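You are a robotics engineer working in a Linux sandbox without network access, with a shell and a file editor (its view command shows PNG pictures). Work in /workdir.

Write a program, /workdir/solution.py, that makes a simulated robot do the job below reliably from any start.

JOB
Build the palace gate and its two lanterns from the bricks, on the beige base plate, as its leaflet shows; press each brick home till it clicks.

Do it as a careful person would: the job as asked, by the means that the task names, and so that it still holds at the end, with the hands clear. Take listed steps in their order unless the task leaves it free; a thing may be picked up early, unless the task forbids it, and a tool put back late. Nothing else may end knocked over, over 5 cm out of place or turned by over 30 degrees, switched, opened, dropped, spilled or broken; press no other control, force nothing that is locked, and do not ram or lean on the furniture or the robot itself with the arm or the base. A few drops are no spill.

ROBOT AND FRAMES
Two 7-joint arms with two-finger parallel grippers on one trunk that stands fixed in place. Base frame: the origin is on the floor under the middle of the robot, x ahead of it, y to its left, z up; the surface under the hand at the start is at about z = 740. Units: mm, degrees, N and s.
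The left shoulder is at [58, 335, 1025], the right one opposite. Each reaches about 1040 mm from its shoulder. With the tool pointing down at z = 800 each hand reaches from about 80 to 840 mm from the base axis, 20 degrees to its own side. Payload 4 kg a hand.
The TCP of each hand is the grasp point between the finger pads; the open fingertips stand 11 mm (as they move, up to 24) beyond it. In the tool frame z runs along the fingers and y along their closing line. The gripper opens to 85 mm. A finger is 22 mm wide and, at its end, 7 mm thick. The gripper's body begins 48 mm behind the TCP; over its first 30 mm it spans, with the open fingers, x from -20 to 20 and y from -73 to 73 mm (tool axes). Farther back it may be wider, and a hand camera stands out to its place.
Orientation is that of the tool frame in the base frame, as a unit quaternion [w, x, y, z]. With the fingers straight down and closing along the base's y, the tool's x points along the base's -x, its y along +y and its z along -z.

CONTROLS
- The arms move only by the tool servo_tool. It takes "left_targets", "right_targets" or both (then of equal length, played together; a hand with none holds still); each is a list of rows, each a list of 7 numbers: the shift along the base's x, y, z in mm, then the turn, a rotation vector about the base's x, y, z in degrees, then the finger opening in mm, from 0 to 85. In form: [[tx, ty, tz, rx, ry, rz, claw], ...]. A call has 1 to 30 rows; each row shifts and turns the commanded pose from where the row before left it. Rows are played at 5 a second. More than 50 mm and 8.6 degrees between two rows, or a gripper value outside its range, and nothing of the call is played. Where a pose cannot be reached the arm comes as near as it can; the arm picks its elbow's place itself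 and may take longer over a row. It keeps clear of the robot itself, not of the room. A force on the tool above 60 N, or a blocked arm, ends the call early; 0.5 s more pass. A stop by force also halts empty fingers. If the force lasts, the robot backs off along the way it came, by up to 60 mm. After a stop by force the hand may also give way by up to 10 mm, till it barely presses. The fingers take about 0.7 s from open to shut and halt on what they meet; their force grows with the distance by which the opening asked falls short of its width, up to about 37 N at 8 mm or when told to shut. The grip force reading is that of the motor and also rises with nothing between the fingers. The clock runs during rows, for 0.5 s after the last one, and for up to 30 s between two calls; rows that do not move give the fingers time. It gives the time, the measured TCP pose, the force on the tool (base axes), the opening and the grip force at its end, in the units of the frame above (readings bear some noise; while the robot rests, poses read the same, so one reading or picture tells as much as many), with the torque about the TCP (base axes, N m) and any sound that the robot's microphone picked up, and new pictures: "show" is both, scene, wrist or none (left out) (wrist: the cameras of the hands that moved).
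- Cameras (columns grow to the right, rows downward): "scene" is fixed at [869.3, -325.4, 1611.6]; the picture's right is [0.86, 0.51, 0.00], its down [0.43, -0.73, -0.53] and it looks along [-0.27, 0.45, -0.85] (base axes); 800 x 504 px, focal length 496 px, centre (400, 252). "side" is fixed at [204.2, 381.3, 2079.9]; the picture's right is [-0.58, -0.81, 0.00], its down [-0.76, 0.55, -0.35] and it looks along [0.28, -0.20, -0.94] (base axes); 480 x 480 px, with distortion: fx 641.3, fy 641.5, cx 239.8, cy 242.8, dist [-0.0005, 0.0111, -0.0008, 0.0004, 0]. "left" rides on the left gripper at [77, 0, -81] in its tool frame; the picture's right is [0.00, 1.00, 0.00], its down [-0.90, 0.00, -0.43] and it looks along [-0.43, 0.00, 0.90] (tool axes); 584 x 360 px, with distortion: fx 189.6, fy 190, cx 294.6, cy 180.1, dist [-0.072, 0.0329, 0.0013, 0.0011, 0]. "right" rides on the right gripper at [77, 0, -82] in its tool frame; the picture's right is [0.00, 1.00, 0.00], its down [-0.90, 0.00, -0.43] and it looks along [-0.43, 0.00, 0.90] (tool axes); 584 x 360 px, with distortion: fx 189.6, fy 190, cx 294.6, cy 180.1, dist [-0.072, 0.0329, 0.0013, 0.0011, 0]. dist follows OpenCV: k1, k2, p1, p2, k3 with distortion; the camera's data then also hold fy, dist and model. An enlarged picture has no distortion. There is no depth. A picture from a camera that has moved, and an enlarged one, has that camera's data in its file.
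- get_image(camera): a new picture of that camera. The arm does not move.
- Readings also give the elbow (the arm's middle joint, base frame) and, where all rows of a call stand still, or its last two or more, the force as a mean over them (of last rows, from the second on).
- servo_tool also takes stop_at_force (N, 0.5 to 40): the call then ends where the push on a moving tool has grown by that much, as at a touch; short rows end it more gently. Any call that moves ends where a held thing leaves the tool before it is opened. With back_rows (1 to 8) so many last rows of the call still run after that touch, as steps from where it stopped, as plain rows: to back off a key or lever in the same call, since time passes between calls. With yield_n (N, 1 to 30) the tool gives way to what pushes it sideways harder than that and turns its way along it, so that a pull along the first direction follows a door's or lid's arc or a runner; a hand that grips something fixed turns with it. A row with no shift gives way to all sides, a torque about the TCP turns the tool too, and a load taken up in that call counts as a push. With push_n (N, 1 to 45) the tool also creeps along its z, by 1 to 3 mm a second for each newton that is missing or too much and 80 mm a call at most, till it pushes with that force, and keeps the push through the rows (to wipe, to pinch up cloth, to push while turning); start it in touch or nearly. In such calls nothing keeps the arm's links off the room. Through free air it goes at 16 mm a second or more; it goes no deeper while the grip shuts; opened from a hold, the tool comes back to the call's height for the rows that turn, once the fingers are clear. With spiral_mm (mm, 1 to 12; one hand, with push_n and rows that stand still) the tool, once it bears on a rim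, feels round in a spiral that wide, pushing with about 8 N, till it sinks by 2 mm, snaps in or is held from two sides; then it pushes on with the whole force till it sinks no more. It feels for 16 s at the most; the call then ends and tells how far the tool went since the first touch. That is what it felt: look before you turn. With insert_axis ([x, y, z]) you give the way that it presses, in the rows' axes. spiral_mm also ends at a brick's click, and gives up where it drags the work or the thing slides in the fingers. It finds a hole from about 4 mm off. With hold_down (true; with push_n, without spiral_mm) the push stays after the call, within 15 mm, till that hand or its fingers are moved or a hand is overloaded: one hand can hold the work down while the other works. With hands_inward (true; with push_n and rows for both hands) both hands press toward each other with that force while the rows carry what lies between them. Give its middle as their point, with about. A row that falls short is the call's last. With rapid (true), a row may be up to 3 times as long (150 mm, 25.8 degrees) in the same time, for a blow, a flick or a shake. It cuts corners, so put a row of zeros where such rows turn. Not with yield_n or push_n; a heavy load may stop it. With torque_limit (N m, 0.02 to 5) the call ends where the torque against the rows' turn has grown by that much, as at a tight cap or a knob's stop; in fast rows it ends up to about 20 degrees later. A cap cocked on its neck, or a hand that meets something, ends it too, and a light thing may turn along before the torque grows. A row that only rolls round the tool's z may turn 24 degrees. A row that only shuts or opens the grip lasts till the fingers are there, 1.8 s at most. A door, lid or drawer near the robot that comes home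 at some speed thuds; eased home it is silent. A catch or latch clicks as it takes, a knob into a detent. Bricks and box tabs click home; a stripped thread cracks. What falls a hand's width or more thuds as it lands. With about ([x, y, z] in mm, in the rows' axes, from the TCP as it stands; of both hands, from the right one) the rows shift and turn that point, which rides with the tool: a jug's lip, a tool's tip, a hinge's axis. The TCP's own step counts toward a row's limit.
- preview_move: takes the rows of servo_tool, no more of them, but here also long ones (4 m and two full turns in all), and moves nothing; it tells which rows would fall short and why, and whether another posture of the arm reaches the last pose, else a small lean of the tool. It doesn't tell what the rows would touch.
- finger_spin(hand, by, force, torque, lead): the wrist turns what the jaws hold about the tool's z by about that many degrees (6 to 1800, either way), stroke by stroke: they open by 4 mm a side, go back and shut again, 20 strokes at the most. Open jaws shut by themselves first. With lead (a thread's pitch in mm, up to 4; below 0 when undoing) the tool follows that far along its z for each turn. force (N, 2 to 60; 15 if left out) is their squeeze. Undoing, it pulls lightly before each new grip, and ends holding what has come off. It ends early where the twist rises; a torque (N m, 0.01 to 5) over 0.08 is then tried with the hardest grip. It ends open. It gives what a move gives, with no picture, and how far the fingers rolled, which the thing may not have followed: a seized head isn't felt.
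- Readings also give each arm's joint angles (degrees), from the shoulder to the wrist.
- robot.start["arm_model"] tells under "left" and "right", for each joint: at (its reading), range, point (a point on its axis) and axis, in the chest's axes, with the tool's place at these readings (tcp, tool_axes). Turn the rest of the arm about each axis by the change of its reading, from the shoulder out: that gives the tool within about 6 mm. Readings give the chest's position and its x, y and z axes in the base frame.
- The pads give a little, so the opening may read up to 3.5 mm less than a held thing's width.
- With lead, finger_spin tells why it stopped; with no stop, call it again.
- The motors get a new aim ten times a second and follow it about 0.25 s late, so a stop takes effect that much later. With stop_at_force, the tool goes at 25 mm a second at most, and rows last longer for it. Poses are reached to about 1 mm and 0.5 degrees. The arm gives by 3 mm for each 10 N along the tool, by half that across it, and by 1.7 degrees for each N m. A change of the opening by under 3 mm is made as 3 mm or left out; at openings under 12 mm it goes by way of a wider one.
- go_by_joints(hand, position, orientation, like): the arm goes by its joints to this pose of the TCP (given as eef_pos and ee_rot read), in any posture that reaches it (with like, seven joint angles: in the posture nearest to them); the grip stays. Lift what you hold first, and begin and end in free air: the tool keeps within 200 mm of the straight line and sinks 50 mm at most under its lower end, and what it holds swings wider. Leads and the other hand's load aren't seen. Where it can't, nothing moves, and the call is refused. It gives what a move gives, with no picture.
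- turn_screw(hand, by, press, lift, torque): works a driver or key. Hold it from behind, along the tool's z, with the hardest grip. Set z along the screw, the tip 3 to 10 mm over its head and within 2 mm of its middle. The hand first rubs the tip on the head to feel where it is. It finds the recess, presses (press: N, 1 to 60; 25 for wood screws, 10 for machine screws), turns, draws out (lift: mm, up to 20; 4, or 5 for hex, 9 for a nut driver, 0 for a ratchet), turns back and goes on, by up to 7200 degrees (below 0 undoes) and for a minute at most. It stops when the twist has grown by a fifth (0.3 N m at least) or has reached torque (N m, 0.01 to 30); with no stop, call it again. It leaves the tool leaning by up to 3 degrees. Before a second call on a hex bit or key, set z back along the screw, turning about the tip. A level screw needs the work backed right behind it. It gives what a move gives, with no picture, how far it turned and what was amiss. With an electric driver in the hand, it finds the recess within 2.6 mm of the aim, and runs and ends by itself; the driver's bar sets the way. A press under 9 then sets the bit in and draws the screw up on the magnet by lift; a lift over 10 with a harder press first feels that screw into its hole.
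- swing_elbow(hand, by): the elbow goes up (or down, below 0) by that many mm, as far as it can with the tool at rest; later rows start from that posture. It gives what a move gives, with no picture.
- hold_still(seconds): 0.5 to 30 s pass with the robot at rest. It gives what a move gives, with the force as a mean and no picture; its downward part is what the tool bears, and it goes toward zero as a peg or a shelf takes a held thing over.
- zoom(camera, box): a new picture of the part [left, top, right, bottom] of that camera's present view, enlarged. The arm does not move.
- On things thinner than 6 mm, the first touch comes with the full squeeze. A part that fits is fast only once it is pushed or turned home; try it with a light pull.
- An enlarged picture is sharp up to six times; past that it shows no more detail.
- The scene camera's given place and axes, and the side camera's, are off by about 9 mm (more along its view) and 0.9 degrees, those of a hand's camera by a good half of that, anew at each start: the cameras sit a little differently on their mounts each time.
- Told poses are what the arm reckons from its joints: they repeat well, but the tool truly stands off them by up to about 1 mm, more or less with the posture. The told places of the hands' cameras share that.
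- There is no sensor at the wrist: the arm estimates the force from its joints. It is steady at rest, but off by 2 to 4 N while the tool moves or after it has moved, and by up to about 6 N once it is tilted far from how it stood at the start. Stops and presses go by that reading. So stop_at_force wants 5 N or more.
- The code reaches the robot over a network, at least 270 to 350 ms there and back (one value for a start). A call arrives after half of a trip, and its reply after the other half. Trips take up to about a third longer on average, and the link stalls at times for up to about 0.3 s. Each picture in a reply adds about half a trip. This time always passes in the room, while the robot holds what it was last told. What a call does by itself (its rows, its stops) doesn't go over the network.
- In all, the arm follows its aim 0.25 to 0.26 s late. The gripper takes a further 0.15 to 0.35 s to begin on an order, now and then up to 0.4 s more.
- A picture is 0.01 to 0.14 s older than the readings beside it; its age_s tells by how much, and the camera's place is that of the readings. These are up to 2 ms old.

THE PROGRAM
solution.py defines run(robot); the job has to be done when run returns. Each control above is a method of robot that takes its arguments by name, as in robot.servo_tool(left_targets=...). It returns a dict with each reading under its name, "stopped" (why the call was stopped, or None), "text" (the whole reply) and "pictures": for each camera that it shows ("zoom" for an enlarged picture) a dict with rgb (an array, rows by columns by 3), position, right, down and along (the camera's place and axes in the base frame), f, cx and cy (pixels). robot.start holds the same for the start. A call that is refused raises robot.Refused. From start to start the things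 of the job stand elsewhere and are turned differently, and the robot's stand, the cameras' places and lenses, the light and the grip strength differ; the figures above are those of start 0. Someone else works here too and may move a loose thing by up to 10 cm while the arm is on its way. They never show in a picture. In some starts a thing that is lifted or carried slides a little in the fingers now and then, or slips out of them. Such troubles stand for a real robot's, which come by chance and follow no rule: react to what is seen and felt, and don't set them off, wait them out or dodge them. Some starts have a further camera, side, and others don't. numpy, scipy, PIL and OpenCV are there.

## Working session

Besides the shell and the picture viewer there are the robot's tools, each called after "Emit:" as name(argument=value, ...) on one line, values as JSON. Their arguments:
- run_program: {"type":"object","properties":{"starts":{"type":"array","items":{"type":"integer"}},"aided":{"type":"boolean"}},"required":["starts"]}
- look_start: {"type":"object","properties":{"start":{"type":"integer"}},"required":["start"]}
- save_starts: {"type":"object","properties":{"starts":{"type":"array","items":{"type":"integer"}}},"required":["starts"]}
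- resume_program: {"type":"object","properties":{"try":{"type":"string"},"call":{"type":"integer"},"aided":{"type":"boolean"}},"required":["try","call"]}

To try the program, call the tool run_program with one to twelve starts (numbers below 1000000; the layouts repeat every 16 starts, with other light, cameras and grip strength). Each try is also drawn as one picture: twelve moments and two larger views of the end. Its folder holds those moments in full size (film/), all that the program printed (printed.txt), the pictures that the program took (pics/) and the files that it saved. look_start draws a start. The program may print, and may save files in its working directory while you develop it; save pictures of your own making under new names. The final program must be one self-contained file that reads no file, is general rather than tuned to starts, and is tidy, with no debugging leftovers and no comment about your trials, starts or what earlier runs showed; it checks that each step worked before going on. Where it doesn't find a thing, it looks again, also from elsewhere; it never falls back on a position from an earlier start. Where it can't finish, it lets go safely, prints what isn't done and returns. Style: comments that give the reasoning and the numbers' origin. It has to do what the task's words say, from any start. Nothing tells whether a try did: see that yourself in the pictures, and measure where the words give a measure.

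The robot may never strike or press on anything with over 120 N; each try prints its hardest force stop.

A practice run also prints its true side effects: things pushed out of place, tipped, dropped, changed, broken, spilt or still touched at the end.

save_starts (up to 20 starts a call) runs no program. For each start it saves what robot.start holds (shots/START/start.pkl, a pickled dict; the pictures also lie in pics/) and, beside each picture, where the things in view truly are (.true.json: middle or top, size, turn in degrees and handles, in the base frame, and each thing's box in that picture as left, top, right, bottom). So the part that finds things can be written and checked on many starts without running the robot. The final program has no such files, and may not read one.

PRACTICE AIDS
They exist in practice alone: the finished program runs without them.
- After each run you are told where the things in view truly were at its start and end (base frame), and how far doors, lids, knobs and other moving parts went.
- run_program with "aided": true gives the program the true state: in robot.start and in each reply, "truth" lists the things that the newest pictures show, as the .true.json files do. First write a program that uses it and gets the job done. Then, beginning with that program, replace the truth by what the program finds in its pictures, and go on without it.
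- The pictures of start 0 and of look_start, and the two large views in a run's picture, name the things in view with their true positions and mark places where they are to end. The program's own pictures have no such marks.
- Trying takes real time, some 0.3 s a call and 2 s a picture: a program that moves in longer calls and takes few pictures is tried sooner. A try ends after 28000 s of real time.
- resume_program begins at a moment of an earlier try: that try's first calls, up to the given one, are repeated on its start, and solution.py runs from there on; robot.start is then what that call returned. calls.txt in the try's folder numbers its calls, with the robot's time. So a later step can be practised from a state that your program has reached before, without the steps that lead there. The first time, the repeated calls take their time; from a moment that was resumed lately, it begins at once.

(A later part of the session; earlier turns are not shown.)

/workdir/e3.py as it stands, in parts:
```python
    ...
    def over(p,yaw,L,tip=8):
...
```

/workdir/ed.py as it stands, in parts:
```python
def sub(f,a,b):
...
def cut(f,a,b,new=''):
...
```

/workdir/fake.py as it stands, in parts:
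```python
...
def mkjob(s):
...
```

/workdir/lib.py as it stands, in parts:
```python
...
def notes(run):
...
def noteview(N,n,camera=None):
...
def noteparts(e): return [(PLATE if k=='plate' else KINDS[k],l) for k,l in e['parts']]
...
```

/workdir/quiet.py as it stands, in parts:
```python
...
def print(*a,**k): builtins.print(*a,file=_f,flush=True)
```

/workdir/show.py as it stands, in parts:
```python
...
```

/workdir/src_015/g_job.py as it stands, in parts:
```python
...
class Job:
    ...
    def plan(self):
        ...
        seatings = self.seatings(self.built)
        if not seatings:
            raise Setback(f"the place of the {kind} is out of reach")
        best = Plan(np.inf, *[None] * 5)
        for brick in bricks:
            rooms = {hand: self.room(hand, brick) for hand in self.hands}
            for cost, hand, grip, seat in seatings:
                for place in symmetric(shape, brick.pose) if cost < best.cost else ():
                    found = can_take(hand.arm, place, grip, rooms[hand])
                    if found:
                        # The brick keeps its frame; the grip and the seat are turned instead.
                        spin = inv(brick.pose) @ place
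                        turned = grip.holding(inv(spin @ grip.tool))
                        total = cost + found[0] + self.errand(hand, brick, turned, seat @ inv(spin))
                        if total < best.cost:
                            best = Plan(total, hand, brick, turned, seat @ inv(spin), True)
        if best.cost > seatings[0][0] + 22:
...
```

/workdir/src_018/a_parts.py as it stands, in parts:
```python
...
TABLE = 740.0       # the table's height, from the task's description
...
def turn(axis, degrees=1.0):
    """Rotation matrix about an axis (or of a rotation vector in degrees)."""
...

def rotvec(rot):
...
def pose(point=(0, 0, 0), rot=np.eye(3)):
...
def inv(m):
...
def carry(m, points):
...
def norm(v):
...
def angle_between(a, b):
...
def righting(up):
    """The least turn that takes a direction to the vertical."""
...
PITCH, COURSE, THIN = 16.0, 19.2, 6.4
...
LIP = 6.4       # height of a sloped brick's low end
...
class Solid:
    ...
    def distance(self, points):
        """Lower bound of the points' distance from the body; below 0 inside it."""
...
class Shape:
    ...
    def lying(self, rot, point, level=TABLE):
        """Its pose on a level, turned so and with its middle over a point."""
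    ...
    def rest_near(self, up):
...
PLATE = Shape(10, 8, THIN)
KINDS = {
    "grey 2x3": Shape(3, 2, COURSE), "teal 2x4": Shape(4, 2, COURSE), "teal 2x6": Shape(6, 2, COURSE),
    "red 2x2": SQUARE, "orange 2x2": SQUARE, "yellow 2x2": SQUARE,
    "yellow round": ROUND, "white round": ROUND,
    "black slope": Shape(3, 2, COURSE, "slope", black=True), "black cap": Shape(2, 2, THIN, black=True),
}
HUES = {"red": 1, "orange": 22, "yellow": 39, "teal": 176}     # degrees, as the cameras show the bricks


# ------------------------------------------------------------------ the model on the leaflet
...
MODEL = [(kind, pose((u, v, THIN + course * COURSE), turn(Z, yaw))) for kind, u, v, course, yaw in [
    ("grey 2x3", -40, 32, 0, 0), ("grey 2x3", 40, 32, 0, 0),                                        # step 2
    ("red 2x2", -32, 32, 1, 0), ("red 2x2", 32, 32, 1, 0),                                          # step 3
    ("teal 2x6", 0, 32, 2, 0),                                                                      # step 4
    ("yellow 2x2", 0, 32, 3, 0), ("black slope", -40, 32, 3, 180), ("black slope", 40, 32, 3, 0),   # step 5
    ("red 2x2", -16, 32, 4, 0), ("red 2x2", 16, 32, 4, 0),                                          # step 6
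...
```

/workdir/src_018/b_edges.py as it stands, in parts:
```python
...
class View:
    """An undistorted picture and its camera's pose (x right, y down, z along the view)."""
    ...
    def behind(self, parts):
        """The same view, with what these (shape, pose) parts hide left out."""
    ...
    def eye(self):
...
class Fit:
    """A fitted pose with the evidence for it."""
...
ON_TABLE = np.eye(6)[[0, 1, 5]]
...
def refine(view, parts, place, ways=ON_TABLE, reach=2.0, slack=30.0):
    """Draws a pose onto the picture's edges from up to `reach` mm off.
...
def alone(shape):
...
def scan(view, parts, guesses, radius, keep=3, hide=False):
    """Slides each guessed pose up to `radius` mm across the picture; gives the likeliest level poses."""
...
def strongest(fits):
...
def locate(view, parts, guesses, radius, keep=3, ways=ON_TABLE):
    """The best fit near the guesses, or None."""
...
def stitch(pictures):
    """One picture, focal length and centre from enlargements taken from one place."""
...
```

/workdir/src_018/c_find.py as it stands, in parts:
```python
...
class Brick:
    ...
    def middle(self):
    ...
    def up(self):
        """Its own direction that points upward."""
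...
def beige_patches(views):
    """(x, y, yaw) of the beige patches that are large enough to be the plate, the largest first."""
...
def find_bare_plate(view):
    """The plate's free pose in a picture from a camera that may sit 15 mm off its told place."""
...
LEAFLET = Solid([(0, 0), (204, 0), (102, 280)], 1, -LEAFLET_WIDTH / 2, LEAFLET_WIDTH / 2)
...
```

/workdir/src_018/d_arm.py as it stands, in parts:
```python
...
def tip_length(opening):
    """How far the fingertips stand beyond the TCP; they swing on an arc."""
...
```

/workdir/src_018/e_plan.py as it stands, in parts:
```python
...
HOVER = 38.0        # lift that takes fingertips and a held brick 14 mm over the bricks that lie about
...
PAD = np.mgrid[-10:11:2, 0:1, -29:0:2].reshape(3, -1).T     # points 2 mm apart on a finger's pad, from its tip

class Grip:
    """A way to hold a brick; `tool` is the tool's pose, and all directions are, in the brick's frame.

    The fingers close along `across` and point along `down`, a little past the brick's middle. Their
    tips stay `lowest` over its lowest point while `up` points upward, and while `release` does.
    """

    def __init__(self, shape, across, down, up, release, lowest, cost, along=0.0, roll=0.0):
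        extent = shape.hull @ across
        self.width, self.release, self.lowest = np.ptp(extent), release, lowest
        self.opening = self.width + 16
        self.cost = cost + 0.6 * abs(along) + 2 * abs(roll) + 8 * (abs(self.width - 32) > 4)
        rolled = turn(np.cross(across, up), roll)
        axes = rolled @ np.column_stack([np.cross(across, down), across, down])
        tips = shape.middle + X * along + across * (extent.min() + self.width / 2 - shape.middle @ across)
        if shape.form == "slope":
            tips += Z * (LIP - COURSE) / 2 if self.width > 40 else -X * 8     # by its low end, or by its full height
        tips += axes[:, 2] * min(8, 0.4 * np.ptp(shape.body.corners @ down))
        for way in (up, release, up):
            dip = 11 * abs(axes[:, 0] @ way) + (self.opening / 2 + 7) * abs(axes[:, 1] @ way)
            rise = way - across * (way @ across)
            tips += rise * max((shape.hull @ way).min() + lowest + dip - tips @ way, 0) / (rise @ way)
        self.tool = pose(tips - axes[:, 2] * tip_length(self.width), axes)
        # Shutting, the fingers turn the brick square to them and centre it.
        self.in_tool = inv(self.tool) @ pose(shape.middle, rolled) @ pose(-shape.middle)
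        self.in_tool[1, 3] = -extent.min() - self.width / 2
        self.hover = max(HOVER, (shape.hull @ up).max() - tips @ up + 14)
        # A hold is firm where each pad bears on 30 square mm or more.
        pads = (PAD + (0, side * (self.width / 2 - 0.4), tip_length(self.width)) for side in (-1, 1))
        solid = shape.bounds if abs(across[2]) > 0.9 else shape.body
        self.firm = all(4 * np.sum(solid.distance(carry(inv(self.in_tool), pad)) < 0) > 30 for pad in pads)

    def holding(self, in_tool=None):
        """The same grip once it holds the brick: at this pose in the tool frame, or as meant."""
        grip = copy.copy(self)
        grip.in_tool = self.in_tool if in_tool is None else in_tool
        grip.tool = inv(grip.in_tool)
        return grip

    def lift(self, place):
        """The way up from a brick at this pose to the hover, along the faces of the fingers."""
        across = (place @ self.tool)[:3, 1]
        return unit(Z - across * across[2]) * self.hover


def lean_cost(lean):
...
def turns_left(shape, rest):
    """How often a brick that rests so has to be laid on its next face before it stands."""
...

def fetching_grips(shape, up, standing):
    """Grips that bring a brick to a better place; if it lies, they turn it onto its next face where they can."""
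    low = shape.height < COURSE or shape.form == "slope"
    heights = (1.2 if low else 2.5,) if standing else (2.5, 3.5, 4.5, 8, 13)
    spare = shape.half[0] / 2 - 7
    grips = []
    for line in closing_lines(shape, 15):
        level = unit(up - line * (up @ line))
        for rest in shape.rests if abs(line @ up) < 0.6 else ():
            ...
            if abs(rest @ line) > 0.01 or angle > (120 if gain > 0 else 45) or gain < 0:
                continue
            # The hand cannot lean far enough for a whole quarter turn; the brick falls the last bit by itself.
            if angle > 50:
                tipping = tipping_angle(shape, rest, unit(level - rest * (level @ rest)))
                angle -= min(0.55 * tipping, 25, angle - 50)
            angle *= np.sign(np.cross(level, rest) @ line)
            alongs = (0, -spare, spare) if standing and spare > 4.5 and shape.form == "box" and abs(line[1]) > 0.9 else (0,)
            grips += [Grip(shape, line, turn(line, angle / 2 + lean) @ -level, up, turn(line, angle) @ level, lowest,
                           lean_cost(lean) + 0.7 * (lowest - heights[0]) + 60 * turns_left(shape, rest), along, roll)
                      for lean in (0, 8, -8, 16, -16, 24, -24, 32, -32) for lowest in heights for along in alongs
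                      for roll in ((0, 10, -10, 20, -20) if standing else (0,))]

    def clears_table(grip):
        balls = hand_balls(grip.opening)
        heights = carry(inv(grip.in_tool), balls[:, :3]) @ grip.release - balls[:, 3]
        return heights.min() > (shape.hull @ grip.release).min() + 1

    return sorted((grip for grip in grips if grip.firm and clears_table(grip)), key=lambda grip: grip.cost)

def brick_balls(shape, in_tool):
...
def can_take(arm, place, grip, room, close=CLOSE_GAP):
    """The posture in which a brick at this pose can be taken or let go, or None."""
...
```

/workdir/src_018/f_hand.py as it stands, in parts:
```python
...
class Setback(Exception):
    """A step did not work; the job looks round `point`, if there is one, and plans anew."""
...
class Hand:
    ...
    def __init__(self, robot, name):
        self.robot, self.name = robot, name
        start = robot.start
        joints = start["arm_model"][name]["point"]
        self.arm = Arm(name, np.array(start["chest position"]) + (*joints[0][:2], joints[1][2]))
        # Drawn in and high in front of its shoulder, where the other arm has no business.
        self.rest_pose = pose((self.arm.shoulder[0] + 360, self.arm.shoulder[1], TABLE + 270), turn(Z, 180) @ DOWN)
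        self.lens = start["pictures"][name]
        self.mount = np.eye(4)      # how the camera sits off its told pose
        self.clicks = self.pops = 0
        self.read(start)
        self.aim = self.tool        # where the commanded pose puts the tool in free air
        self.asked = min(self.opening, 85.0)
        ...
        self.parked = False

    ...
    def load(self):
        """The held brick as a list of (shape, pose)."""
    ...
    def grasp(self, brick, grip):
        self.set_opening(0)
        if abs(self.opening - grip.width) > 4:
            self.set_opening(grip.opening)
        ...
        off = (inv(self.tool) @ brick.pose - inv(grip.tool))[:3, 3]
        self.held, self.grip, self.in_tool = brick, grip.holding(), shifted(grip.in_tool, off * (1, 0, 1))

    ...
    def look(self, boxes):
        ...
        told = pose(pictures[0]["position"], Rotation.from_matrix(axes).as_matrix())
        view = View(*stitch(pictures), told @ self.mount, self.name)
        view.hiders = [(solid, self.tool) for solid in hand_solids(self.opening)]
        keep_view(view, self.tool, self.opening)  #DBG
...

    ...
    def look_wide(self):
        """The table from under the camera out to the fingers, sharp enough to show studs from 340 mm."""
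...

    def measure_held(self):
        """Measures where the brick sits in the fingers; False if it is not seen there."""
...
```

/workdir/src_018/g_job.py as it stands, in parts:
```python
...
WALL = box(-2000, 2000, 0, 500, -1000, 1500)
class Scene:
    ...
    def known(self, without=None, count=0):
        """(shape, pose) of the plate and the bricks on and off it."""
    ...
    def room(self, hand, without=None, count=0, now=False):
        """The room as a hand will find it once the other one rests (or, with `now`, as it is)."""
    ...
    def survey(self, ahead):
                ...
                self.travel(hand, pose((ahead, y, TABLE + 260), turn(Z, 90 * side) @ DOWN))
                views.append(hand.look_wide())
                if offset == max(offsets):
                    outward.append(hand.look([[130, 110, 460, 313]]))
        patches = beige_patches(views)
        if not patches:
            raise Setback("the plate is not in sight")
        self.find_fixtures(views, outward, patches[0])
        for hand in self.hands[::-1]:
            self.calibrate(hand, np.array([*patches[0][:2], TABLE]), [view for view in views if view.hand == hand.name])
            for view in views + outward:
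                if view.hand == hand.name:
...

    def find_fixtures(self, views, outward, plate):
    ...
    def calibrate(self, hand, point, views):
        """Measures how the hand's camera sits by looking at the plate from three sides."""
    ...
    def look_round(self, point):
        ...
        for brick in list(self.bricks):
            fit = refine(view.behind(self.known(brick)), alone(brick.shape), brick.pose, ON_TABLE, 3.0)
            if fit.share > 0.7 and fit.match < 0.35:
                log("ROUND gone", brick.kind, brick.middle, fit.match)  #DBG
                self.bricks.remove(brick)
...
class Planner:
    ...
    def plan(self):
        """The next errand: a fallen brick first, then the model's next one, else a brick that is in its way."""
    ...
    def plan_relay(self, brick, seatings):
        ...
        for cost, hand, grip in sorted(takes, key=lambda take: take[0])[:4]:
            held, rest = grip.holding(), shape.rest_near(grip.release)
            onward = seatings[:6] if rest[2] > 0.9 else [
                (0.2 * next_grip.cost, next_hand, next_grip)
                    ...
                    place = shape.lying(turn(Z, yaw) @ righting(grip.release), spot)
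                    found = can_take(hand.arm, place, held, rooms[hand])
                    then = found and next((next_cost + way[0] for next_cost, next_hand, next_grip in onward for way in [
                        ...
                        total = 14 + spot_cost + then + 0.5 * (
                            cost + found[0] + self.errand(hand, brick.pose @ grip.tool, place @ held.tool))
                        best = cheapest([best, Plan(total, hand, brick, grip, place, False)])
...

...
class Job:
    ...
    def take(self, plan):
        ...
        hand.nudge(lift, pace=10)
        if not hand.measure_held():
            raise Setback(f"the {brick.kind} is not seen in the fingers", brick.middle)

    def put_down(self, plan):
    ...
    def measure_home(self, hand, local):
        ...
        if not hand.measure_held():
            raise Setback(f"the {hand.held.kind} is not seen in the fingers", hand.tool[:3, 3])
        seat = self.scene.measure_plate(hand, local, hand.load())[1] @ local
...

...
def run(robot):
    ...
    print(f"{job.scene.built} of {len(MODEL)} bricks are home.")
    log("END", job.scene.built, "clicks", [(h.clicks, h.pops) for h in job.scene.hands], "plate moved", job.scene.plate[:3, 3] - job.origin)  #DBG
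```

```bash
cd /workdir && n=$(grep -n "pop" runs/018_start105/log.txt | head -1 | cut -d: -f1); sed -n "$((n-14)),$((n+12))p" runs/018_start105/log.txt | grep -v view | cut -c1-200; grep -n "click" runs/018_start105/log.txt | grep -A3 -B1 "click.*click" | cut -c1-200; for s in 108 109; do grep -B6 -A4 "no clear way" runs/018_start$s/log.txt | grep -v view| cut -c1-190; done
```

```text
    l 791.00 [598.2  58.6 915.8] F [0.1 1.  0.3] T [0.08, 0.04, -0.24] op 32.00 42.90 sw 1 
    l 792.00 [598.3  58.5 916.5] F [0.  0.8 0.3] T [0.12, 0.03, -0.25] op 32.00 43.00 sw 1 
    l 797.80 [598.6  59.3 912.6] F [-1.08  0.73  5.08] T [0.33, -0.01, -0.41] op 32.00 42.80 sw 1 
held 0.59 [-1.88 -0.44 28.84] d [-0.22  0.34  0.42] [-0.18 -0.09 -0.2 ]
seat 0.88 0.69 [-1.09 -0.47 -0.36] [0.14 0.02 0.99]
LANDED 13 2.40 moved [ 0.44 -0.64 -3.5 ] miss [ 0.85 -1.12 -3.41] [-0.35  0.26 -0.66]
    l 800.90 [598.7  59.4 910.6] F [ 0.27 -0.09 10.7 ] T [0.32, 0.02, -0.33] op 32.00 42.70 sw 1 
   P 12 2.0 [ 0.27 -0.09 10.7 ] 0
    l 802.60 [598.7  59.3 910.2] F [ 1.    0.01 19.25] T [0.4, 0.02, -0.28] op 31.60 43.10 sw 1 
   P 19 2.4 [ 1.    0.01 19.25] 0
    l 804.20 [598.8  59.  909.3] F [ 0.05 -0.11 25.4 ] T [0.59, 0.06, -0.23] op 31.60 43.00 sw 1 {'heard': 'click'}
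   P 25 3.3 [ 0.05 -0.11 25.4 ] 1
    l 805.80 [598.9  59.2 909.4] F [-0.45 -0.13  4.26] T [0.4, 0.15, -0.23] op 31.60 42.70 sw 1 {'heard': 'pop'}
PUSHED 13 yellow round clicks 1 grip 42.70
    l 807.20 [598.7  59.3 907.5] F [ 0.   -0.04  1.98] T [0.15, 0.03, -0.28] op 42.40 0.00 sw 1 
    l 808.50 [598.3  59.3 938. ] F [-0.3 -0.6  0. ] T [0.38, -0.11, -0.16] op 42.40 0.10 sw 1 
seat 0.88 0.67 [-0.01 -0.14 -0.18] [ 0.03  0.03 -0.  ]
INSPECT 13 yellow round 0.63 gap 0.01 [-0.6   0.84  0.  ] True
PLAN 14 white round [ 437.15 -180.87  749.6 ] left final up [0. 0. 1.] release [0. 0. 1.] down [ 0.02 -0.08 -1.  ] w 32 cost 13
travel left [[539.0, 71.0, 938.0], [393.0, -139.0, 809.0], [437.0, -180.0, 809.0]]
    l 812.10 [539.8  70.8 938.7] F [-0.1 -0.2  0.1] T [0.15, 0.05, -0.33] op 42.40 0.00 sw 2 
    l 816.20 [ 392.5 -139.3  808.7] F [-0.5  0.   0.4] T [0.26, -0.25, -0.15] op 42.40 0.10 sw 1 
    l 818.00 [ 437.1 -179.8  809. ] F [0.6 0.3 1. ] T [0.03, -0.08, -0.21] op 42.40 0.00 sw 2 
    l 819.20 [ 436.7 -179.7  808.8] F [0.4  0.21 1.12] T [0.08, -0.12, -0.21] op 48.40 0.10 sw 2 
    r 794.90 [523.2 224.4 807.7] F [ 0.5  0.7 -1.4] T [0.15, 0.12, -0.04] op 48.40 0.10 sw 5 
    r 797.30 [522.7 224.7 768.8] F [ 0.2 -0.2  1.7] T [-0.01, -0.01, -0.17] op 48.40 0.10 sw 5 
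    r 799.40 [522.9 224.7 769.5] F [-0.39 -0.19  0.61] T [0.03, -0.16, -0.2] op 31.70 24.80 sw 4 
    r 801.00 [522.7 224.6 808. ] F [-0.5 -0.1 -2. ] T [0.18, -0.28, -0.13] op 31.70 24.90 sw 4 
held 0.69 [-2.76 -1.06 30.11] d [ 0.07 -1.06  0.67] [ 0.2  -0.31  0.36]
SETBACK 16 the right arm has no clear way
    r 803.40 [522.4 224.2 837.7] F [-0.9 -0.1 -2. ] T [0.28, -0.29, -0.08] op 31.70 24.70 sw 4 
travel right [[557.0, 150.0, 807.0]]
    r 805.30 [557.4 150.2 806.6] F [-0.2  1.2 -0.2] T [-0.04, 0.14, 0.0] op 31.70 24.90 sw 1 
    l 844.50 [630.4  28.9 809.6] F [ 0.77 -1.07 -0.55] T [0.15, 0.17, -0.04] op 41.70 0.10 sw 2 
    l 845.70 [630.4  28.1 838.2] F [ 0.2 -1.7  0. ] T [0.15, 0.18, -0.26] op 41.70 0.00 sw 2 
seat 0.74 0.36 [-0.2   0.24 -0.55] [-0.03 -0.25  0.01]
INSPECT 18 black cap 0.67 gap 0.32 [-0.89 -0.81  0.  ] True
PLAN 19 black cap [ 392.03 -222.06  743.2 ] left final up [0. 0. 1.] release [0. 0. 1.] down [ 0.04 -0.17 -0.98] w 32 cost 17
SETBACK 19 the left arm has no clear way
    l 848.30 [630.4  27.8 868. ] F [-0.5 -1.6 -0.9] T [0.21, -0.07, -0.29] op 41.70 0.10 sw 2 
PLAN 19 black cap [ 392.03 -222.06  743.2 ] left final up [0. 0. 1.] release [0. 0. 1.] down [ 0.04 -0.17 -0.98] w 32 cost 17
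SETBACK 19 the left arm has no clear way
    l 850.10 [629.8  27.8 898.1] F [ 0.8 -2.  -1.9] T [0.33, 0.12, -0.31] op 41.70 0.00 sw 2 
PLAN 19 black cap [ 392.03 -222.06  743.2 ] right final up [0. 0. 1.] release [0. 0. 1.] down [ 0.  0. -1.] w 32 cost 18
travel left [[564.0, 204.0, 954.0], [420.0, 330.0, 1010.0]]
    l 852.60 [563.4 203.9 954.9] F [ 0.4 -1.2 -0.6] T [0.1, -0.02, -0.06] op 41.70 0.00 sw 3 
```

```bash
cd /workdir && cat > /tmp/a.py <<'EOF'
from lib import *
for run in ('018_start99','018_start105','018_start107'):
    N=notes(run); e=min((e for e in N if e['tag']=='held'),key=lambda e:e['match'])
    v=noteview(N,e['n']); parts=noteparts(e); sh=parts[0][0]; place=e['pose']; T=v.tool
    ways=np.kron(np.eye(2),T[:3,:3].T); middle=carry(place,sh.middle)
    G=[pose(middle+T[:3,2]*d,turn(T[:3,0],r)@turn(T[:3,1],p))@pose(-middle)@place for d in (-6,-3,0,3) for r in range(-20,21,4) for p in (-4,0,4,8)]
    f=strongest(refine(v,parts,refine(v,parts,g,ways,2.0,5).pose,ways,.7,5) for g in scan(v,parts,G,9,6,True))
    s=[x for x in N if x['tag']=='sight' and x['n']<e['n']][-1]
    L=inv(T)@f.pose; print(run,'%.2f'%f.match,L[:3,3],'brick z in tool',L[:3,2],'x',L[:3,0],'| turned from as-lay (tool axes)',rotvec(f.pose[:3,:3]@s['pose'][:3,:3].T)@T[:3,:3],(f.pose-s['pose'])[:3,3])
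EOF
./py /tmp/a.py; python3 show.py 018_start105 101
```

```text
018_start99 0.73 [ 2.62 -2.43 31.72] brick z in tool [-0.13  0.17 -0.98] x [0.02 0.98 0.17] | turned from as-lay (tool axes) [-0.05 -0.28 -0.05] [-3.3  -4.91 37.29]
018_start105 0.69 [-8.73  3.76 32.46] brick z in tool [ 0.01 -0.35 -0.94] x [-1.    0.01 -0.01] | turned from as-lay (tool axes) [-0.24 -0.72 -0.62] [-11.21   1.31  35.71]
018_start107 0.75 [ 0.39  2.14 31.51] brick z in tool [ 0.01 -0.17 -0.99] x [-1.   -0.01 -0.  ] | turned from as-lay (tool axes) [ 0.2  -0.28  0.71] [-6.09 -2.85 37.5 ]
```

View /workdir/v/t.png

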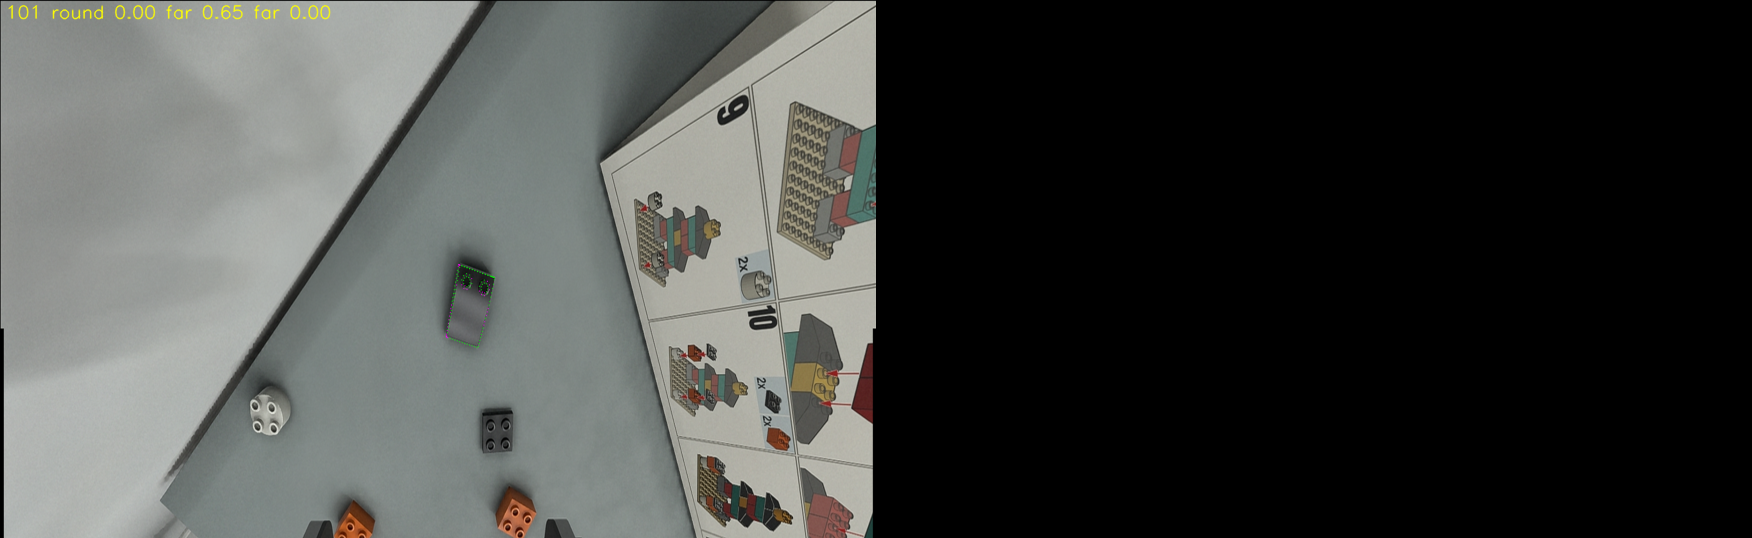

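```bash
cd /workdir && cat > /tmp/e1.py <<'EOF'
from ed import *
cut('e_plan.py','''        self.tool = pose(tips - axes[:, 2] * tip_length(self.width), axes)''','''    def lift(self, place):''','''        self.tool = pose(tips - axes[:, 2] * tip_length(self.width), axes)
        self.in_tool = inv(self.tool)
        self.hover = max(HOVER, (shape.hull @ up).max() - tips @ up + 14)
        # A hold is firm where each pad covers 30 square mm of a face. A rolled hand does not
        # turn the brick square to it but holds it by an edge, so its pads must reach farther over.
        solid = shape.bounds if abs(across[2]) > 0.9 else shape.body
        self.firm = True
        for side, face in ((-1, extent.min() + 0.4), (1, extent.max() - 0.4)):
            pad = carry(self.tool, PAD + (0, side * self.width / 2, tip_length(self.width)))
            pad += np.outer(face - pad @ across, across)
            self.firm &= 4 * np.sum(solid.distance(pad) < 0) > (60 if roll else 30)

    def holding(self, in_tool):
        """The same grip with the brick at this pose in the tool frame."""
        grip = copy.copy(self)
        grip.in_tool, grip.tool = in_tool, inv(in_tool)
        return grip

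''')
sub('e_plan.py','''        rolled = turn(np.cross(across, up), roll)
        axes = rolled @ np.column_stack([np.cross(across, down), across, down])
''','''        axes = turn(np.cross(across, up), roll) @ np.column_stack([np.cross(across, down), across, down])
''')
sub('e_plan.py','''(0, 8, -8, 16, -16, 24, -24, 32, -32) for lowest in heights for along in alongs
                      for roll in ((0, 10, -10, 20, -20) if standing else (0,))]''','''(0, 8, -8, 16, -16, 24, -24, 32, -32) for lowest in heights for along in alongs
                      for roll in ((0, 8, -8, 16, -16, 24, -24) if abs(angle) < 1 and lowest == heights[0] else (0,))]''')
sub('f_hand.py',"brick, grip.holding(), shifted","brick, grip, shifted")
sub('f_hand.py',"if abs(self.opening - grip.width) > 4:","if not -4 < self.opening - grip.width < 5:")
sub('g_job.py','''            held, rest = grip.holding(), shape.rest_near(grip.release)
''','''            rest = shape.rest_near(grip.release)
''')
sub('g_job.py',"found = can_take(hand.arm, place, held, rooms[hand])","found = can_take(hand.arm, place, grip, rooms[hand])")
sub('g_job.py',"place @ held.tool))","place @ grip.tool))")
sub('g_job.py','''        if not hand.measure_held():
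            raise Setback(f"the {brick.kind} is not seen in the fingers", brick.middle)
''','''        if not hand.measure_held() and plan.final:
            raise Setback(f"the {brick.kind} is not seen in the fingers")
''')
sub('g_job.py','''            raise Setback(f"the {hand.held.kind} is not seen in the fingers", hand.tool[:3, 3])''','''            raise Setback(f"the {hand.held.kind} is not seen in the fingers")''')
# white balance
sub('a_parts.py','''# degrees, as the cameras show the bricks
''','''# degrees, as the cameras show the bricks
TABLE_TINT = np.array([0.945, 1, 0.985])    # the table's red, green and blue under a camera without a cast
''')
sub('f_hand.py','''        self.mount = np.eye(4)      # how the camera sits off its told pose
''','''        self.mount = np.eye(4)      # how the camera sits off its told pose
        self.gains = np.ones(3)     # and what takes its colour cast out
''')
sub('f_hand.py','''        view = View(*stitch(pictures), told @ self.mount, self.name)
''','''        rgb, f, centre = stitch(pictures)
        view = View(np.float32(rgb * self.gains), f, centre, told @ self.mount, self.name)
''')
sub('f_hand.py','''    def measure_held(self):''','''    def balance_colours(self, view):
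        """Takes the camera's cast out of this wide view, which is mostly bare table, and out of all later ones."""
        gains = TABLE_TINT / np.median((view.rgb[::5, ::5] + 1) / (view.rgb[::5, ::5, 1:2] + 1), (0, 1))
        self.gains, view.rgb = self.gains * gains, np.float32(view.rgb * gains)

    def measure_held(self):''')
sub('g_job.py','''                views.append(hand.look_wide())
''','''                views.append(hand.look_wide())
                hand.balance_colours(views[-1])
''')
sub('g_job.py','''        patches = beige_patches(views)
        if not patches:
            raise Setback("the plate is not in sight")
        self.find_fixtures(views, outward, patches[0])
        for hand in self.hands[::-1]:
            self.calibrate(hand, np.array([*patches[0][:2], TABLE]), [view for view in views if view.hand == hand.name])
''','''        plate = strongest(filter(None, map(find_bare_plate, views)))
        if plate is None:
            raise Setback("the plate is not in sight")
        point = np.array([*plate.pose[:2, 3], TABLE])
        self.find_fixtures(views, outward, point)
        for hand in self.hands[::-1]:
            self.calibrate(hand, point, [view for view in views if view.hand == hand.name])
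''')
sub('g_job.py','''            fit = refine(view.behind(self.known(brick)), alone(brick.shape), brick.pose, ON_TABLE, 3.0)
            if fit.share > 0.7 and fit.match < 0.35:
''','''            clear, parts = view.behind(self.known(brick)), alone(brick.shape)
            fit = Fit(clear, parts, brick.pose)
            if fit.share > 0.7 and (locate(clear, parts, [brick.pose], 7) or fit).match < 0.35:
''')
sub('g_job.py','''"plate moved", job.scene.plate[:3, 3] - job.origin)''','''"plate moved", job.origin is not None and job.scene.plate[:3, 3] - job.origin)''')
EOF
./py /tmp/e1.py; cat ed.py; cat > /tmp/a.py <<'EOF'
from lib import *
import os
def bal(v):
    g=TABLE_TINT/np.median((v.rgb[::5,::5]+1.)/(v.rgb[::5,::5,1:2]+1.),(0,1)); v.rgb=np.float32(v.rgb*g); return g
def test(name,views):
    t=time.time(); g=[bal(v) for v in views]; F=[find_bare_plate(v) for v in views]; f=strongest(filter(None,F))
    print(name,np.round(g[0],2),np.round(g[3],2),[x and '%.2f/%.1f'%(x.match,x.share) for x in F],f and f.pose[:3,3].round(),'%.1f s'%(time.time()-t),flush=True)
for s in range(16):
    tr,sv,cal=load(s); test(s,sv)
for r in sorted(glob.glob('runs/018_*')):
    f=open(r+'/notes.pkl','rb'); N=[pickle.load(f) for _ in range(6)]
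    test(r[9:],[noteview(N,n) for n in (0,1,3,5)])
EOF
./py /tmp/a.py
```

```text
def sub(f,a,b):
    f='/workdir/src/'+f; s=open(f).read(); assert s.count(a)==1,(f,s.count(a),a); open(f,'w').write(s.replace(a,b))
def cut(f,a,b,new=''):
    f='/workdir/src/'+f; s=open(f).read(); assert s.count(a)==1,(f,s.count(a),a); i=s.index(a); j=len(s) if b is None else s.index(b,i); open(f,'w').write(s[:i]+new+s[j:])
0 [0.98 1.   0.96] [0.99 1.   1.  ] [None, '0.94/1.0', None, '0.95/1.0'] [573.  73. 737.] 0.4 s
1 [1.   1.   0.98] [0.97 1.   1.01] [None, '0.88/0.7', None, '0.86/1.0'] [696. -30. 743.] 0.5 s
2 [0.99 1.   1.  ] [0.98 1.   1.  ] [None, '0.88/0.9', None, '0.93/1.0'] [610.  17. 745.] 0.4 s
3 [1.03 1.   0.98] [0.97 1.   0.99] [None, '0.86/1.0', None, '0.94/1.0'] [529.  78. 740.] 0.3 s
4 [0.99 1.   1.01] [0.95 1.   1.02] [None, '0.94/1.0', None, '0.96/1.0'] [656.  72. 754.] 0.4 s
5 [1.01 1.   0.97] [1.01 1.   0.98] [None, '0.96/1.0', None, '0.96/0.8'] [637. 106. 739.] 0.4 s
6 [1.01 1.   0.99] [0.95 1.   1.02] [None, '0.93/1.0', None, '0.93/1.0'] [547.  27. 732.] 0.4 s
7 [1.01 1.   0.99] [1.   1.   0.98] [None, '0.90/0.8', None, '0.92/1.0'] [660. -20. 739.] 0.5 s
8 [0.99 1.   1.02] [1.02 1.   1.01] [None, '0.90/1.0', None, '0.89/0.6'] [584. 138. 740.] 0.9 s
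9 [1.   1.   0.99] [1.   1.   1.01] [None, '0.95/1.0', None, '0.93/1.0'] [596.  93. 737.] 0.4 s
10 [1.01 1.   1.02] [0.95 1.   1.06] [None, '0.93/0.8', None, '0.81/1.0'] [589. -15. 733.] 0.4 s
11 [0.99 1.   0.99] [1.01 1.   0.98] [None, None, '0.72/0.6', '0.84/1.0'] [641. -82. 743.] 1.0 s
12 [1.01 1.   0.99] [0.93 1.   1.04] [None, '0.91/1.0', None, '0.94/1.0'] [676.  36. 750.] 0.7 s
13 [1.   1.   1.01] [1.   1.   1.02] [None, '0.95/1.0', None, '0.96/1.0'] [561.  60. 740.] 0.4 s
14 [1.02 1.   0.98] [0.97 1.   0.99] [None, '0.87/1.0', None, '0.90/0.6'] [528. 154. 738.] 1.2 s
15 [0.98 1.   0.99] [1.   1.   0.99] [None, '0.91/0.9', None, '0.95/1.0'] [546.   5. 743.] 0.5 s
start101 [0.89 1.   1.14] [0.96 1.   1.02] ['0.95/1.0', None, None, '0.97/0.8'] [635.  93. 751.] 0.6 s
start104 [0.97 1.   1.01] [1.   1.   0.99] ['0.94/1.0', None, None, '0.88/0.6'] [587. 135. 735.] 1.1 s
start105 [0.98 1.   1.01] [0.98 1.   1.  ] ['0.95/1.0', None, None, '0.96/1.0'] [594.  88. 740.] 0.5 s
start106 [0.98 1.   0.99] [1.   1.   0.99] ['0.90/0.8', None, None, '0.88/1.0'] [587. -18. 724.] 0.6 s
start107 [1.03 1.   0.97] [1.01 1.   0.99] [None, None, '0.70/0.6', '0.79/1.0'] [643. -84. 744.] 1.4 s
start108 [0.99 1.   1.01] [0.96 1.   1.02] ['0.93/0.9', None, None, '0.94/1.0'] [675.  27. 750.] 0.7 s
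start109 [1.04 1.   1.  ] [0.96 1.   1.01] ['0.96/1.0', None, None, '0.93/1.0'] [558.  64. 744.] 0.5 s
start110 [0.98 1.   1.  ] [1.01 1.   0.96] ['0.89/1.0', None, None, '0.87/0.5'] [525. 146. 739.] 1.0 s
start111 [1.04 1.   0.96] [0.99 1.   0.98] ['0.90/0.9', None, None, '0.93/1.0'] [548.   1. 745.] 0.6 s
start96 [1.03 1.   0.98] [1.04 1.   0.97] ['0.95/1.0', None, None, '0.97/1.0'] [577.  79. 746.] 0.6 s
start98 [0.98 1.   0.98] [0.94 1.   1.02] ['0.93/0.9', None, None, '0.91/1.0'] [609.  12. 742.] 0.5 s
start99 [1.   1.   0.98] [0.98 1.   0.98] ['0.84/1.0', None, None, '0.96/1.0'] [527.  73. 741.] 0.5 s
```

```bash
cd /workdir && ./py -c "
from ed import *
sub('c_find.py','for depth in (0, -7, 7, -14, 14):','for depth in (0, -7, 7, -14, 14, -21, 21):')
sub('c_find.py','may sit 15 mm off','may sit 25 mm off')
" && cat > tng.py <<'EOF'
# no-grip Monte Carlo: tng.py seed0 n
from fake import *
def drop(j,b,rng):
    c=j.scene; sh=b.shape
    for _ in range(300):
        p=b.middle+(c.plate[:3,3]-b.middle)*max(rng.random()*1.5-.5,0)+rng.normal(0,40,3)
        rest=sh.rests[rng.integers(len(sh.rests))] if sh.form!='round' else sh.rests[rng.choice([0,1,3,-1])]
        if abs(rest[0])>.99 and sh.half[0]>30: continue
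        onplate=PLATE.body.distance(carry(inv(c.plate),(*p[:2],743)))<0
        P=sh.lying(turn(Z,rng.uniform(0,360))@righting(rest),p,TABLE+10.55*onplate)
        pts=brick_balls(sh,P)[:,:3]
        if p[0]>320 and all(s.distance(carry(inv(q),pts+Z*.3)).min()>0 for s,q in [(s.bounds,q) for s,q in c.known(b)]+c.fixtures) and (onplate or PLATE.body.distance(carry(inv(c.plate),pts*(1,1,0)+Z*743)).min()>0): break
    b.pose=P; return onplate
def setup(s):
    rng=np.random.default_rng(s); r,j=jobs[s%16] if s%16 in jobs else jobs.setdefault(s%16,mkjob(s%16)); r,j=copy.deepcopy((r,j),{id(x):x for x in [*KINDS.values(),PLATE,LEAFLET,WALL]}); c=j.scene
    c.built=int(rng.integers(20))
    for k,_ in MODEL[:c.built]: c.bricks.remove(min((b for b in c.bricks if b.kind==k),key=lambda b:norm(b.middle-c.plate[:3,3])))
    b=min((b for b in c.bricks if b.kind==MODEL[c.built][0]),key=lambda b:norm(b.middle-c.plate[:3,3]))
    return r,j,b,drop(j,b,rng)
jobs={}
if __name__=='__main__':
  bad=0; n=int(sys.argv[2]); t=time.time()
  for s in range(int(sys.argv[1]),int(sys.argv[1])+n):
    r,j,b,onp=setup(s); c=j.scene; rooms={h:c.room(h,b) for h in c.hands}
    G=fetching_grips(b.shape,b.up,b.standing)
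    if not any(can_take(h.arm,b.pose,g,rooms[h]) for g in G for h in c.hands):
        keep=c.bricks; c.bricks=[b]; rooms={h:c.room(h,b) for h in c.hands}
        alone_ok=any(can_take(h.arm,b.pose,g,rooms[h]) for g in G for h in c.hands); bad+=not alone_ok
        pts=carry(b.pose,b.shape.hull)
        print(s,c.built,b.kind,b.up.round(1),b.middle.round(),'P' if onp else '',carry(inv(c.plate),b.middle)[:2].round(),'leaf/wall',[round(so.distance(carry(inv(q),pts)).min()) for so,q in c.fixtures],'neighbours' if alone_ok else 'STUCK',flush=True)
  print(bad,'of',n,time.time()-t)
EOF
(timeout 560 ./py tng.py 0 400 > o1.txt &  timeout 560 ./py tng.py 1000 400 > o2.txt; wait); cat o1.txt o2.txt
```

```text
7 18 black cap [-1.  0.  0.] [640. -20. 766.] P [18. -3.] leaf/wall [192, 501] STUCK
12 12 black slope [1. 0. 0.] [705.  34. 774.] P [ 10. -28.] leaf/wall [91, 449] STUCK
142 0 grey 2x3 [0. 0. 1.] [612. 504. 750.]  [ 86. 358.] leaf/wall [339, 13] STUCK
143 18 black cap [0. 1. 0.] [549.  17. 766.] P [9. 7.] leaf/wall [294, 466] STUCK
144 6 black slope [0. 1. 0.] [597. 129. 766.] P [13. 56.] leaf/wall [252, 398] STUCK
183 19 black cap [-0.  0. -1.] [695.  -8. 758.] P [-38.  -3.] leaf/wall [138, 486] STUCK
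197 18 black cap [0. 1. 0.] [652. 102. 766.] P [  4. -16.] leaf/wall [197, 432] STUCK
257 15 white round [1. 0. 0.] [708.  -5. 766.] P [ 1. 34.] leaf/wall [178, 479] STUCK
286 6 black slope [0. 1. 0.] [566. 128. 766.] P [ 39. -18.] leaf/wall [103, 391] STUCK
287 18 black cap [-0.  0. -1.] [541. -37. 758.] P [-33. -27.] leaf/wall [293, 513] STUCK
291 1 grey 2x3 [0. 0. 1.] [814. 369. 750.]  [-221.  343.] leaf/wall [4, 106] STUCK
11 of 400 123.50511741638184
1033 11 black slope [1. 0. 0.] [519.  86. 774.] P [77.  2.] leaf/wall [309, 396] STUCK
1118 18 black cap [0. 1. 0.] [546. 199. 766.] P [19. 53.] leaf/wall [104, 332] STUCK
1121 4 teal 2x6 [0. 0. 1.] [709. 170. 750.]  [-65. 195.] leaf/wall [128, 273] neighbours
1161 7 black slope [ 0. -1.  0.] [550. 111. 766.] P [ 46. -22.] leaf/wall [291, 363] STUCK
1220 9 red 2x2 [-1.  0.  0.] [653.  19. 766.] P [ 8. 47.] leaf/wall [180, 460] STUCK
1292 12 black slope [ 0. -1.  0.] [692.  18. 766.] P [ -8. -16.] leaf/wall [100, 470] STUCK
1304 19 black cap [1. 0. 0.] [564. 139. 766.] P [25. -2.] leaf/wall [219, 406] STUCK
1354 19 black cap [0. 1. 0.] [581.  39. 766.] P [ 46. -18.] leaf/wall [168, 441] STUCK
7 of 400 115.00401139259338
```

```bash
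cd /workdir && cat > /tmp/e1.py <<'EOF'
from ed import *
cut('e_plan.py','class Grip:','    def holding(self, in_tool):','''class Grip:
    """A way to hold a brick; `tool` is the tool's pose, and all directions are, in the brick's frame.

    The fingers close along `across` and point along `down`, a little past the brick's middle. Their
    tips stay `lowest` over its lowest point while `up` points upward, and while `release` does.
    In a tight corner the hand may also stand `skew` to the faces, turned about the vertical.
    """

    def __init__(self, shape, across, down, up, release, lowest, cost, along=0.0, roll=0.0, skew=0.0):
        extent = shape.hull @ across
        self.width, self.release, self.lowest = np.ptp(extent), release, lowest
        self.opening = self.width + 16
        self.cost = cost + 0.6 * abs(along) + 2 * abs(roll) + 1.2 * abs(skew) + 8 * (abs(self.width - 32) > 4)
        axes = turn(np.cross(across, up), roll) @ np.column_stack([np.cross(across, down), across, down])
        tips = shape.middle + X * along + across * (extent.min() + self.width / 2 - shape.middle @ across)
        if shape.form == "slope":
            tips += Z * (LIP - COURSE) / 2 if self.width > 40 else -X * 8     # by its low end, or by its full height
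        pivot = tips.copy()
        tips += axes[:, 2] * min(8, 0.4 * np.ptp(shape.body.corners @ down))
        for way in (up, release, up):
            dip = 11 * abs(axes[:, 0] @ way) + (self.opening / 2 + 7) * abs(axes[:, 1] @ way)
            rise = way - across * (way @ across)
            tips += rise * max((shape.hull @ way).min() + lowest + dip - tips @ way, 0) / (rise @ way)
        self.tool = pose(tips - axes[:, 2] * tip_length(self.width), axes)
        self.hover = max(HOVER, (shape.hull @ up).max() - tips @ up + 14)
        # A hold is firm where each pad covers 30 square mm of a face. A rolled hand does not
        # turn the brick square to it but holds it by an edge, so its pads must reach farther over.
        solid = shape.bounds if abs(across[2]) > 0.9 else shape.body
        self.firm = True
        for side, face in ((-1, extent.min() + 0.4), (1, extent.max() - 0.4)):
            pad = carry(self.tool, PAD + (0, side * self.width / 2, tip_length(self.width)))
            pad += np.outer(face - pad @ across, across)
            self.firm &= 4 * np.sum(solid.distance(pad) < 0) > (60 if roll else 30)
        self.square = inv(self.tool)
        if skew:
            self.tool = pose(pivot, turn(up, skew)) @ pose(-pivot) @ self.tool
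            self.opening = 2 * np.abs((shape.hull - pivot) @ self.tool[:3, 1]).max() + 14
            self.firm &= self.opening <= 85
        self.in_tool = inv(self.tool)

''')
cut('e_plan.py','''            grips += [Grip(shape, line, turn(line, angle / 2 + lean)''','''    def clears_table''','''            awry = [(0, 0)] + [(roll, 0) for roll in ROLLS] + [(0, skew) for skew in SKEWS]
            grips += [Grip(shape, line, turn(line, angle / 2 + lean) @ -level, up, turn(line, angle) @ level, lowest,
                           lean_cost(lean) + 0.7 * (lowest - heights[0]) + 60 * turns_left(shape, rest), along, roll, skew)
                      for lean in (0, 8, -8, 16, -16, 24, -24, 32, -32, 42, -42) for lowest in heights for along in alongs
                      for roll, skew in (awry if abs(angle) < 1 and lowest < 5 else awry[:1])]

''')
sub('e_plan.py','''def fetching_grips(''','''ROLLS = (8, -8, 16, -16, 24, -24)
SKEWS = (15, -15, 30, -30, 45, -45)


def fetching_grips(''')
sub('f_hand.py',"if not -4 < self.opening - grip.width < 5:","if not grip.width - 4 < self.opening < grip.opening - 9:")
EOF
./py /tmp/e1.py; cat > /tmp/a.py <<'EOF'
from tng import *
import lib
def feas(j,b):
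    c=j.scene; rooms={h:c.room(h,b) for h in c.hands}; o=[]
    for R,S in (((8,-8,16,-16,24,-24),()),((),(15,-15,30,-30,45,-45))):
        lib.ROLLS,lib.SKEWS=R,S; t=time.time()
        G=fetching_grips(b.shape,b.up,b.standing)
        g=next((g for g in G for h in c.hands if can_take(h.arm,b.pose,g,rooms[h])),None)
        o.append(g and '%.0f lean %.0f'%(g.cost,angle_between((b.pose@g.tool)[:3,2],-Z)))
    return o,len(G),'%.1f s'%(time.time()-t)
for s in (7,12,142,143,144,183,197,257,286,287,291,1033,1118,1161,1220,1292,1304,1354):
    r,j,b,onp=setup(s); print(s,b.kind,b.up.round(1),feas(j,b),flush=True)
r,j=mkjob(3); b=max((b for b in j.scene.bricks if 'grey' in b.kind),key=lambda b:b.middle[0]); 
for yaw in (-125,-35,-110,-80):
    b.pose=b.shape.lying(turn(Z,yaw)@righting(X),np.array([808,421,0])); print('99',feas(j,b))
for s in range(16):
    r,j=mkjob(s); c=j.scene
    for b in c.bricks:
        lib.ROLLS=lib.SKEWS=(); rooms={h:c.room(h,b) for h in c.hands}
        g=next((g for g in fetching_grips(b.shape,b.up,True) for h in c.hands if can_take(h.arm,b.pose,g,rooms[h])),None)
        if g is None or g.cost>24: print('layout',s,b.kind,b.middle.round(),g and g.cost,feas(j,b),flush=True)
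EOF
./py /tmp/a.py
```

```text
7 black cap [-1.  0.  0.] ([None, '120 lean 24'], 1086, '1.1 s')
12 black slope [1. 0. 0.] ([None, None], 596, '0.7 s')
142 grey 2x3 [0. 0. 1.] ([None, '50 lean 24'], 616, '0.7 s')
143 black cap [0. 1. 0.] ([None, None], 1086, '2.4 s')
144 black slope [0. 1. 0.] ([None, None], 582, '1.0 s')
183 black cap [-0.  0. -1.] ([None, None], 1116, '1.6 s')
197 black cap [0. 1. 0.] ([None, '99 lean 16'], 1086, '0.6 s')
257 white round [1. 0. 0.] ([None, None], 1630, '2.2 s')
286 black slope [0. 1. 0.] ([None, '117 lean 16'], 582, '0.6 s')
287 black cap [-0.  0. -1.] ([None, '162 lean 24'], 1116, '1.2 s')
291 grey 2x3 [0. 0. 1.] ([None, None], 616, '0.7 s')
1033 black slope [1. 0. 0.] ([None, '119 lean 8'], 596, '0.8 s')
1118 black cap [0. 1. 0.] ([None, None], 1086, '1.9 s')
1161 black slope [ 0. -1.  0.] ([None, '135 lean 16'], 582, '0.7 s')
1220 red 2x2 [-1.  0.  0.] ([None, None], 1102, '1.6 s')
1292 black slope [ 0. -1.  0.] ([None, None], 582, '0.7 s')
1304 black cap [1. 0. 0.] ([None, '128 lean 24'], 1086, '1.6 s')
1354 black cap [0. 1. 0.] ([None, '91 lean 16'], 1086, '0.6 s')
99 (['81 lean 11', '150 lean 32'], 1102, '0.9 s')
99 (['89 lean 11', '150 lean 32'], 1102, '1.1 s')
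99 (['81 lean 11', '160 lean 42'], 1102, '1.0 s')
99 (['92 lean 16', '99 lean 16'], 1102, '0.4 s')
layout 3 grey 2x3 [783. 396. 750.] None (['24 lean 8', '31 lean 8'], 616, '0.2 s')
layout 9 black slope [859. 416. 750.] None (['32 lean 16', '62 lean 32'], 280, '0.1 s')
layout 11 grey 2x3 [751. 485. 750.] None (['19 lean 8', '23 lean 8'], 616, '0.2 s')
```

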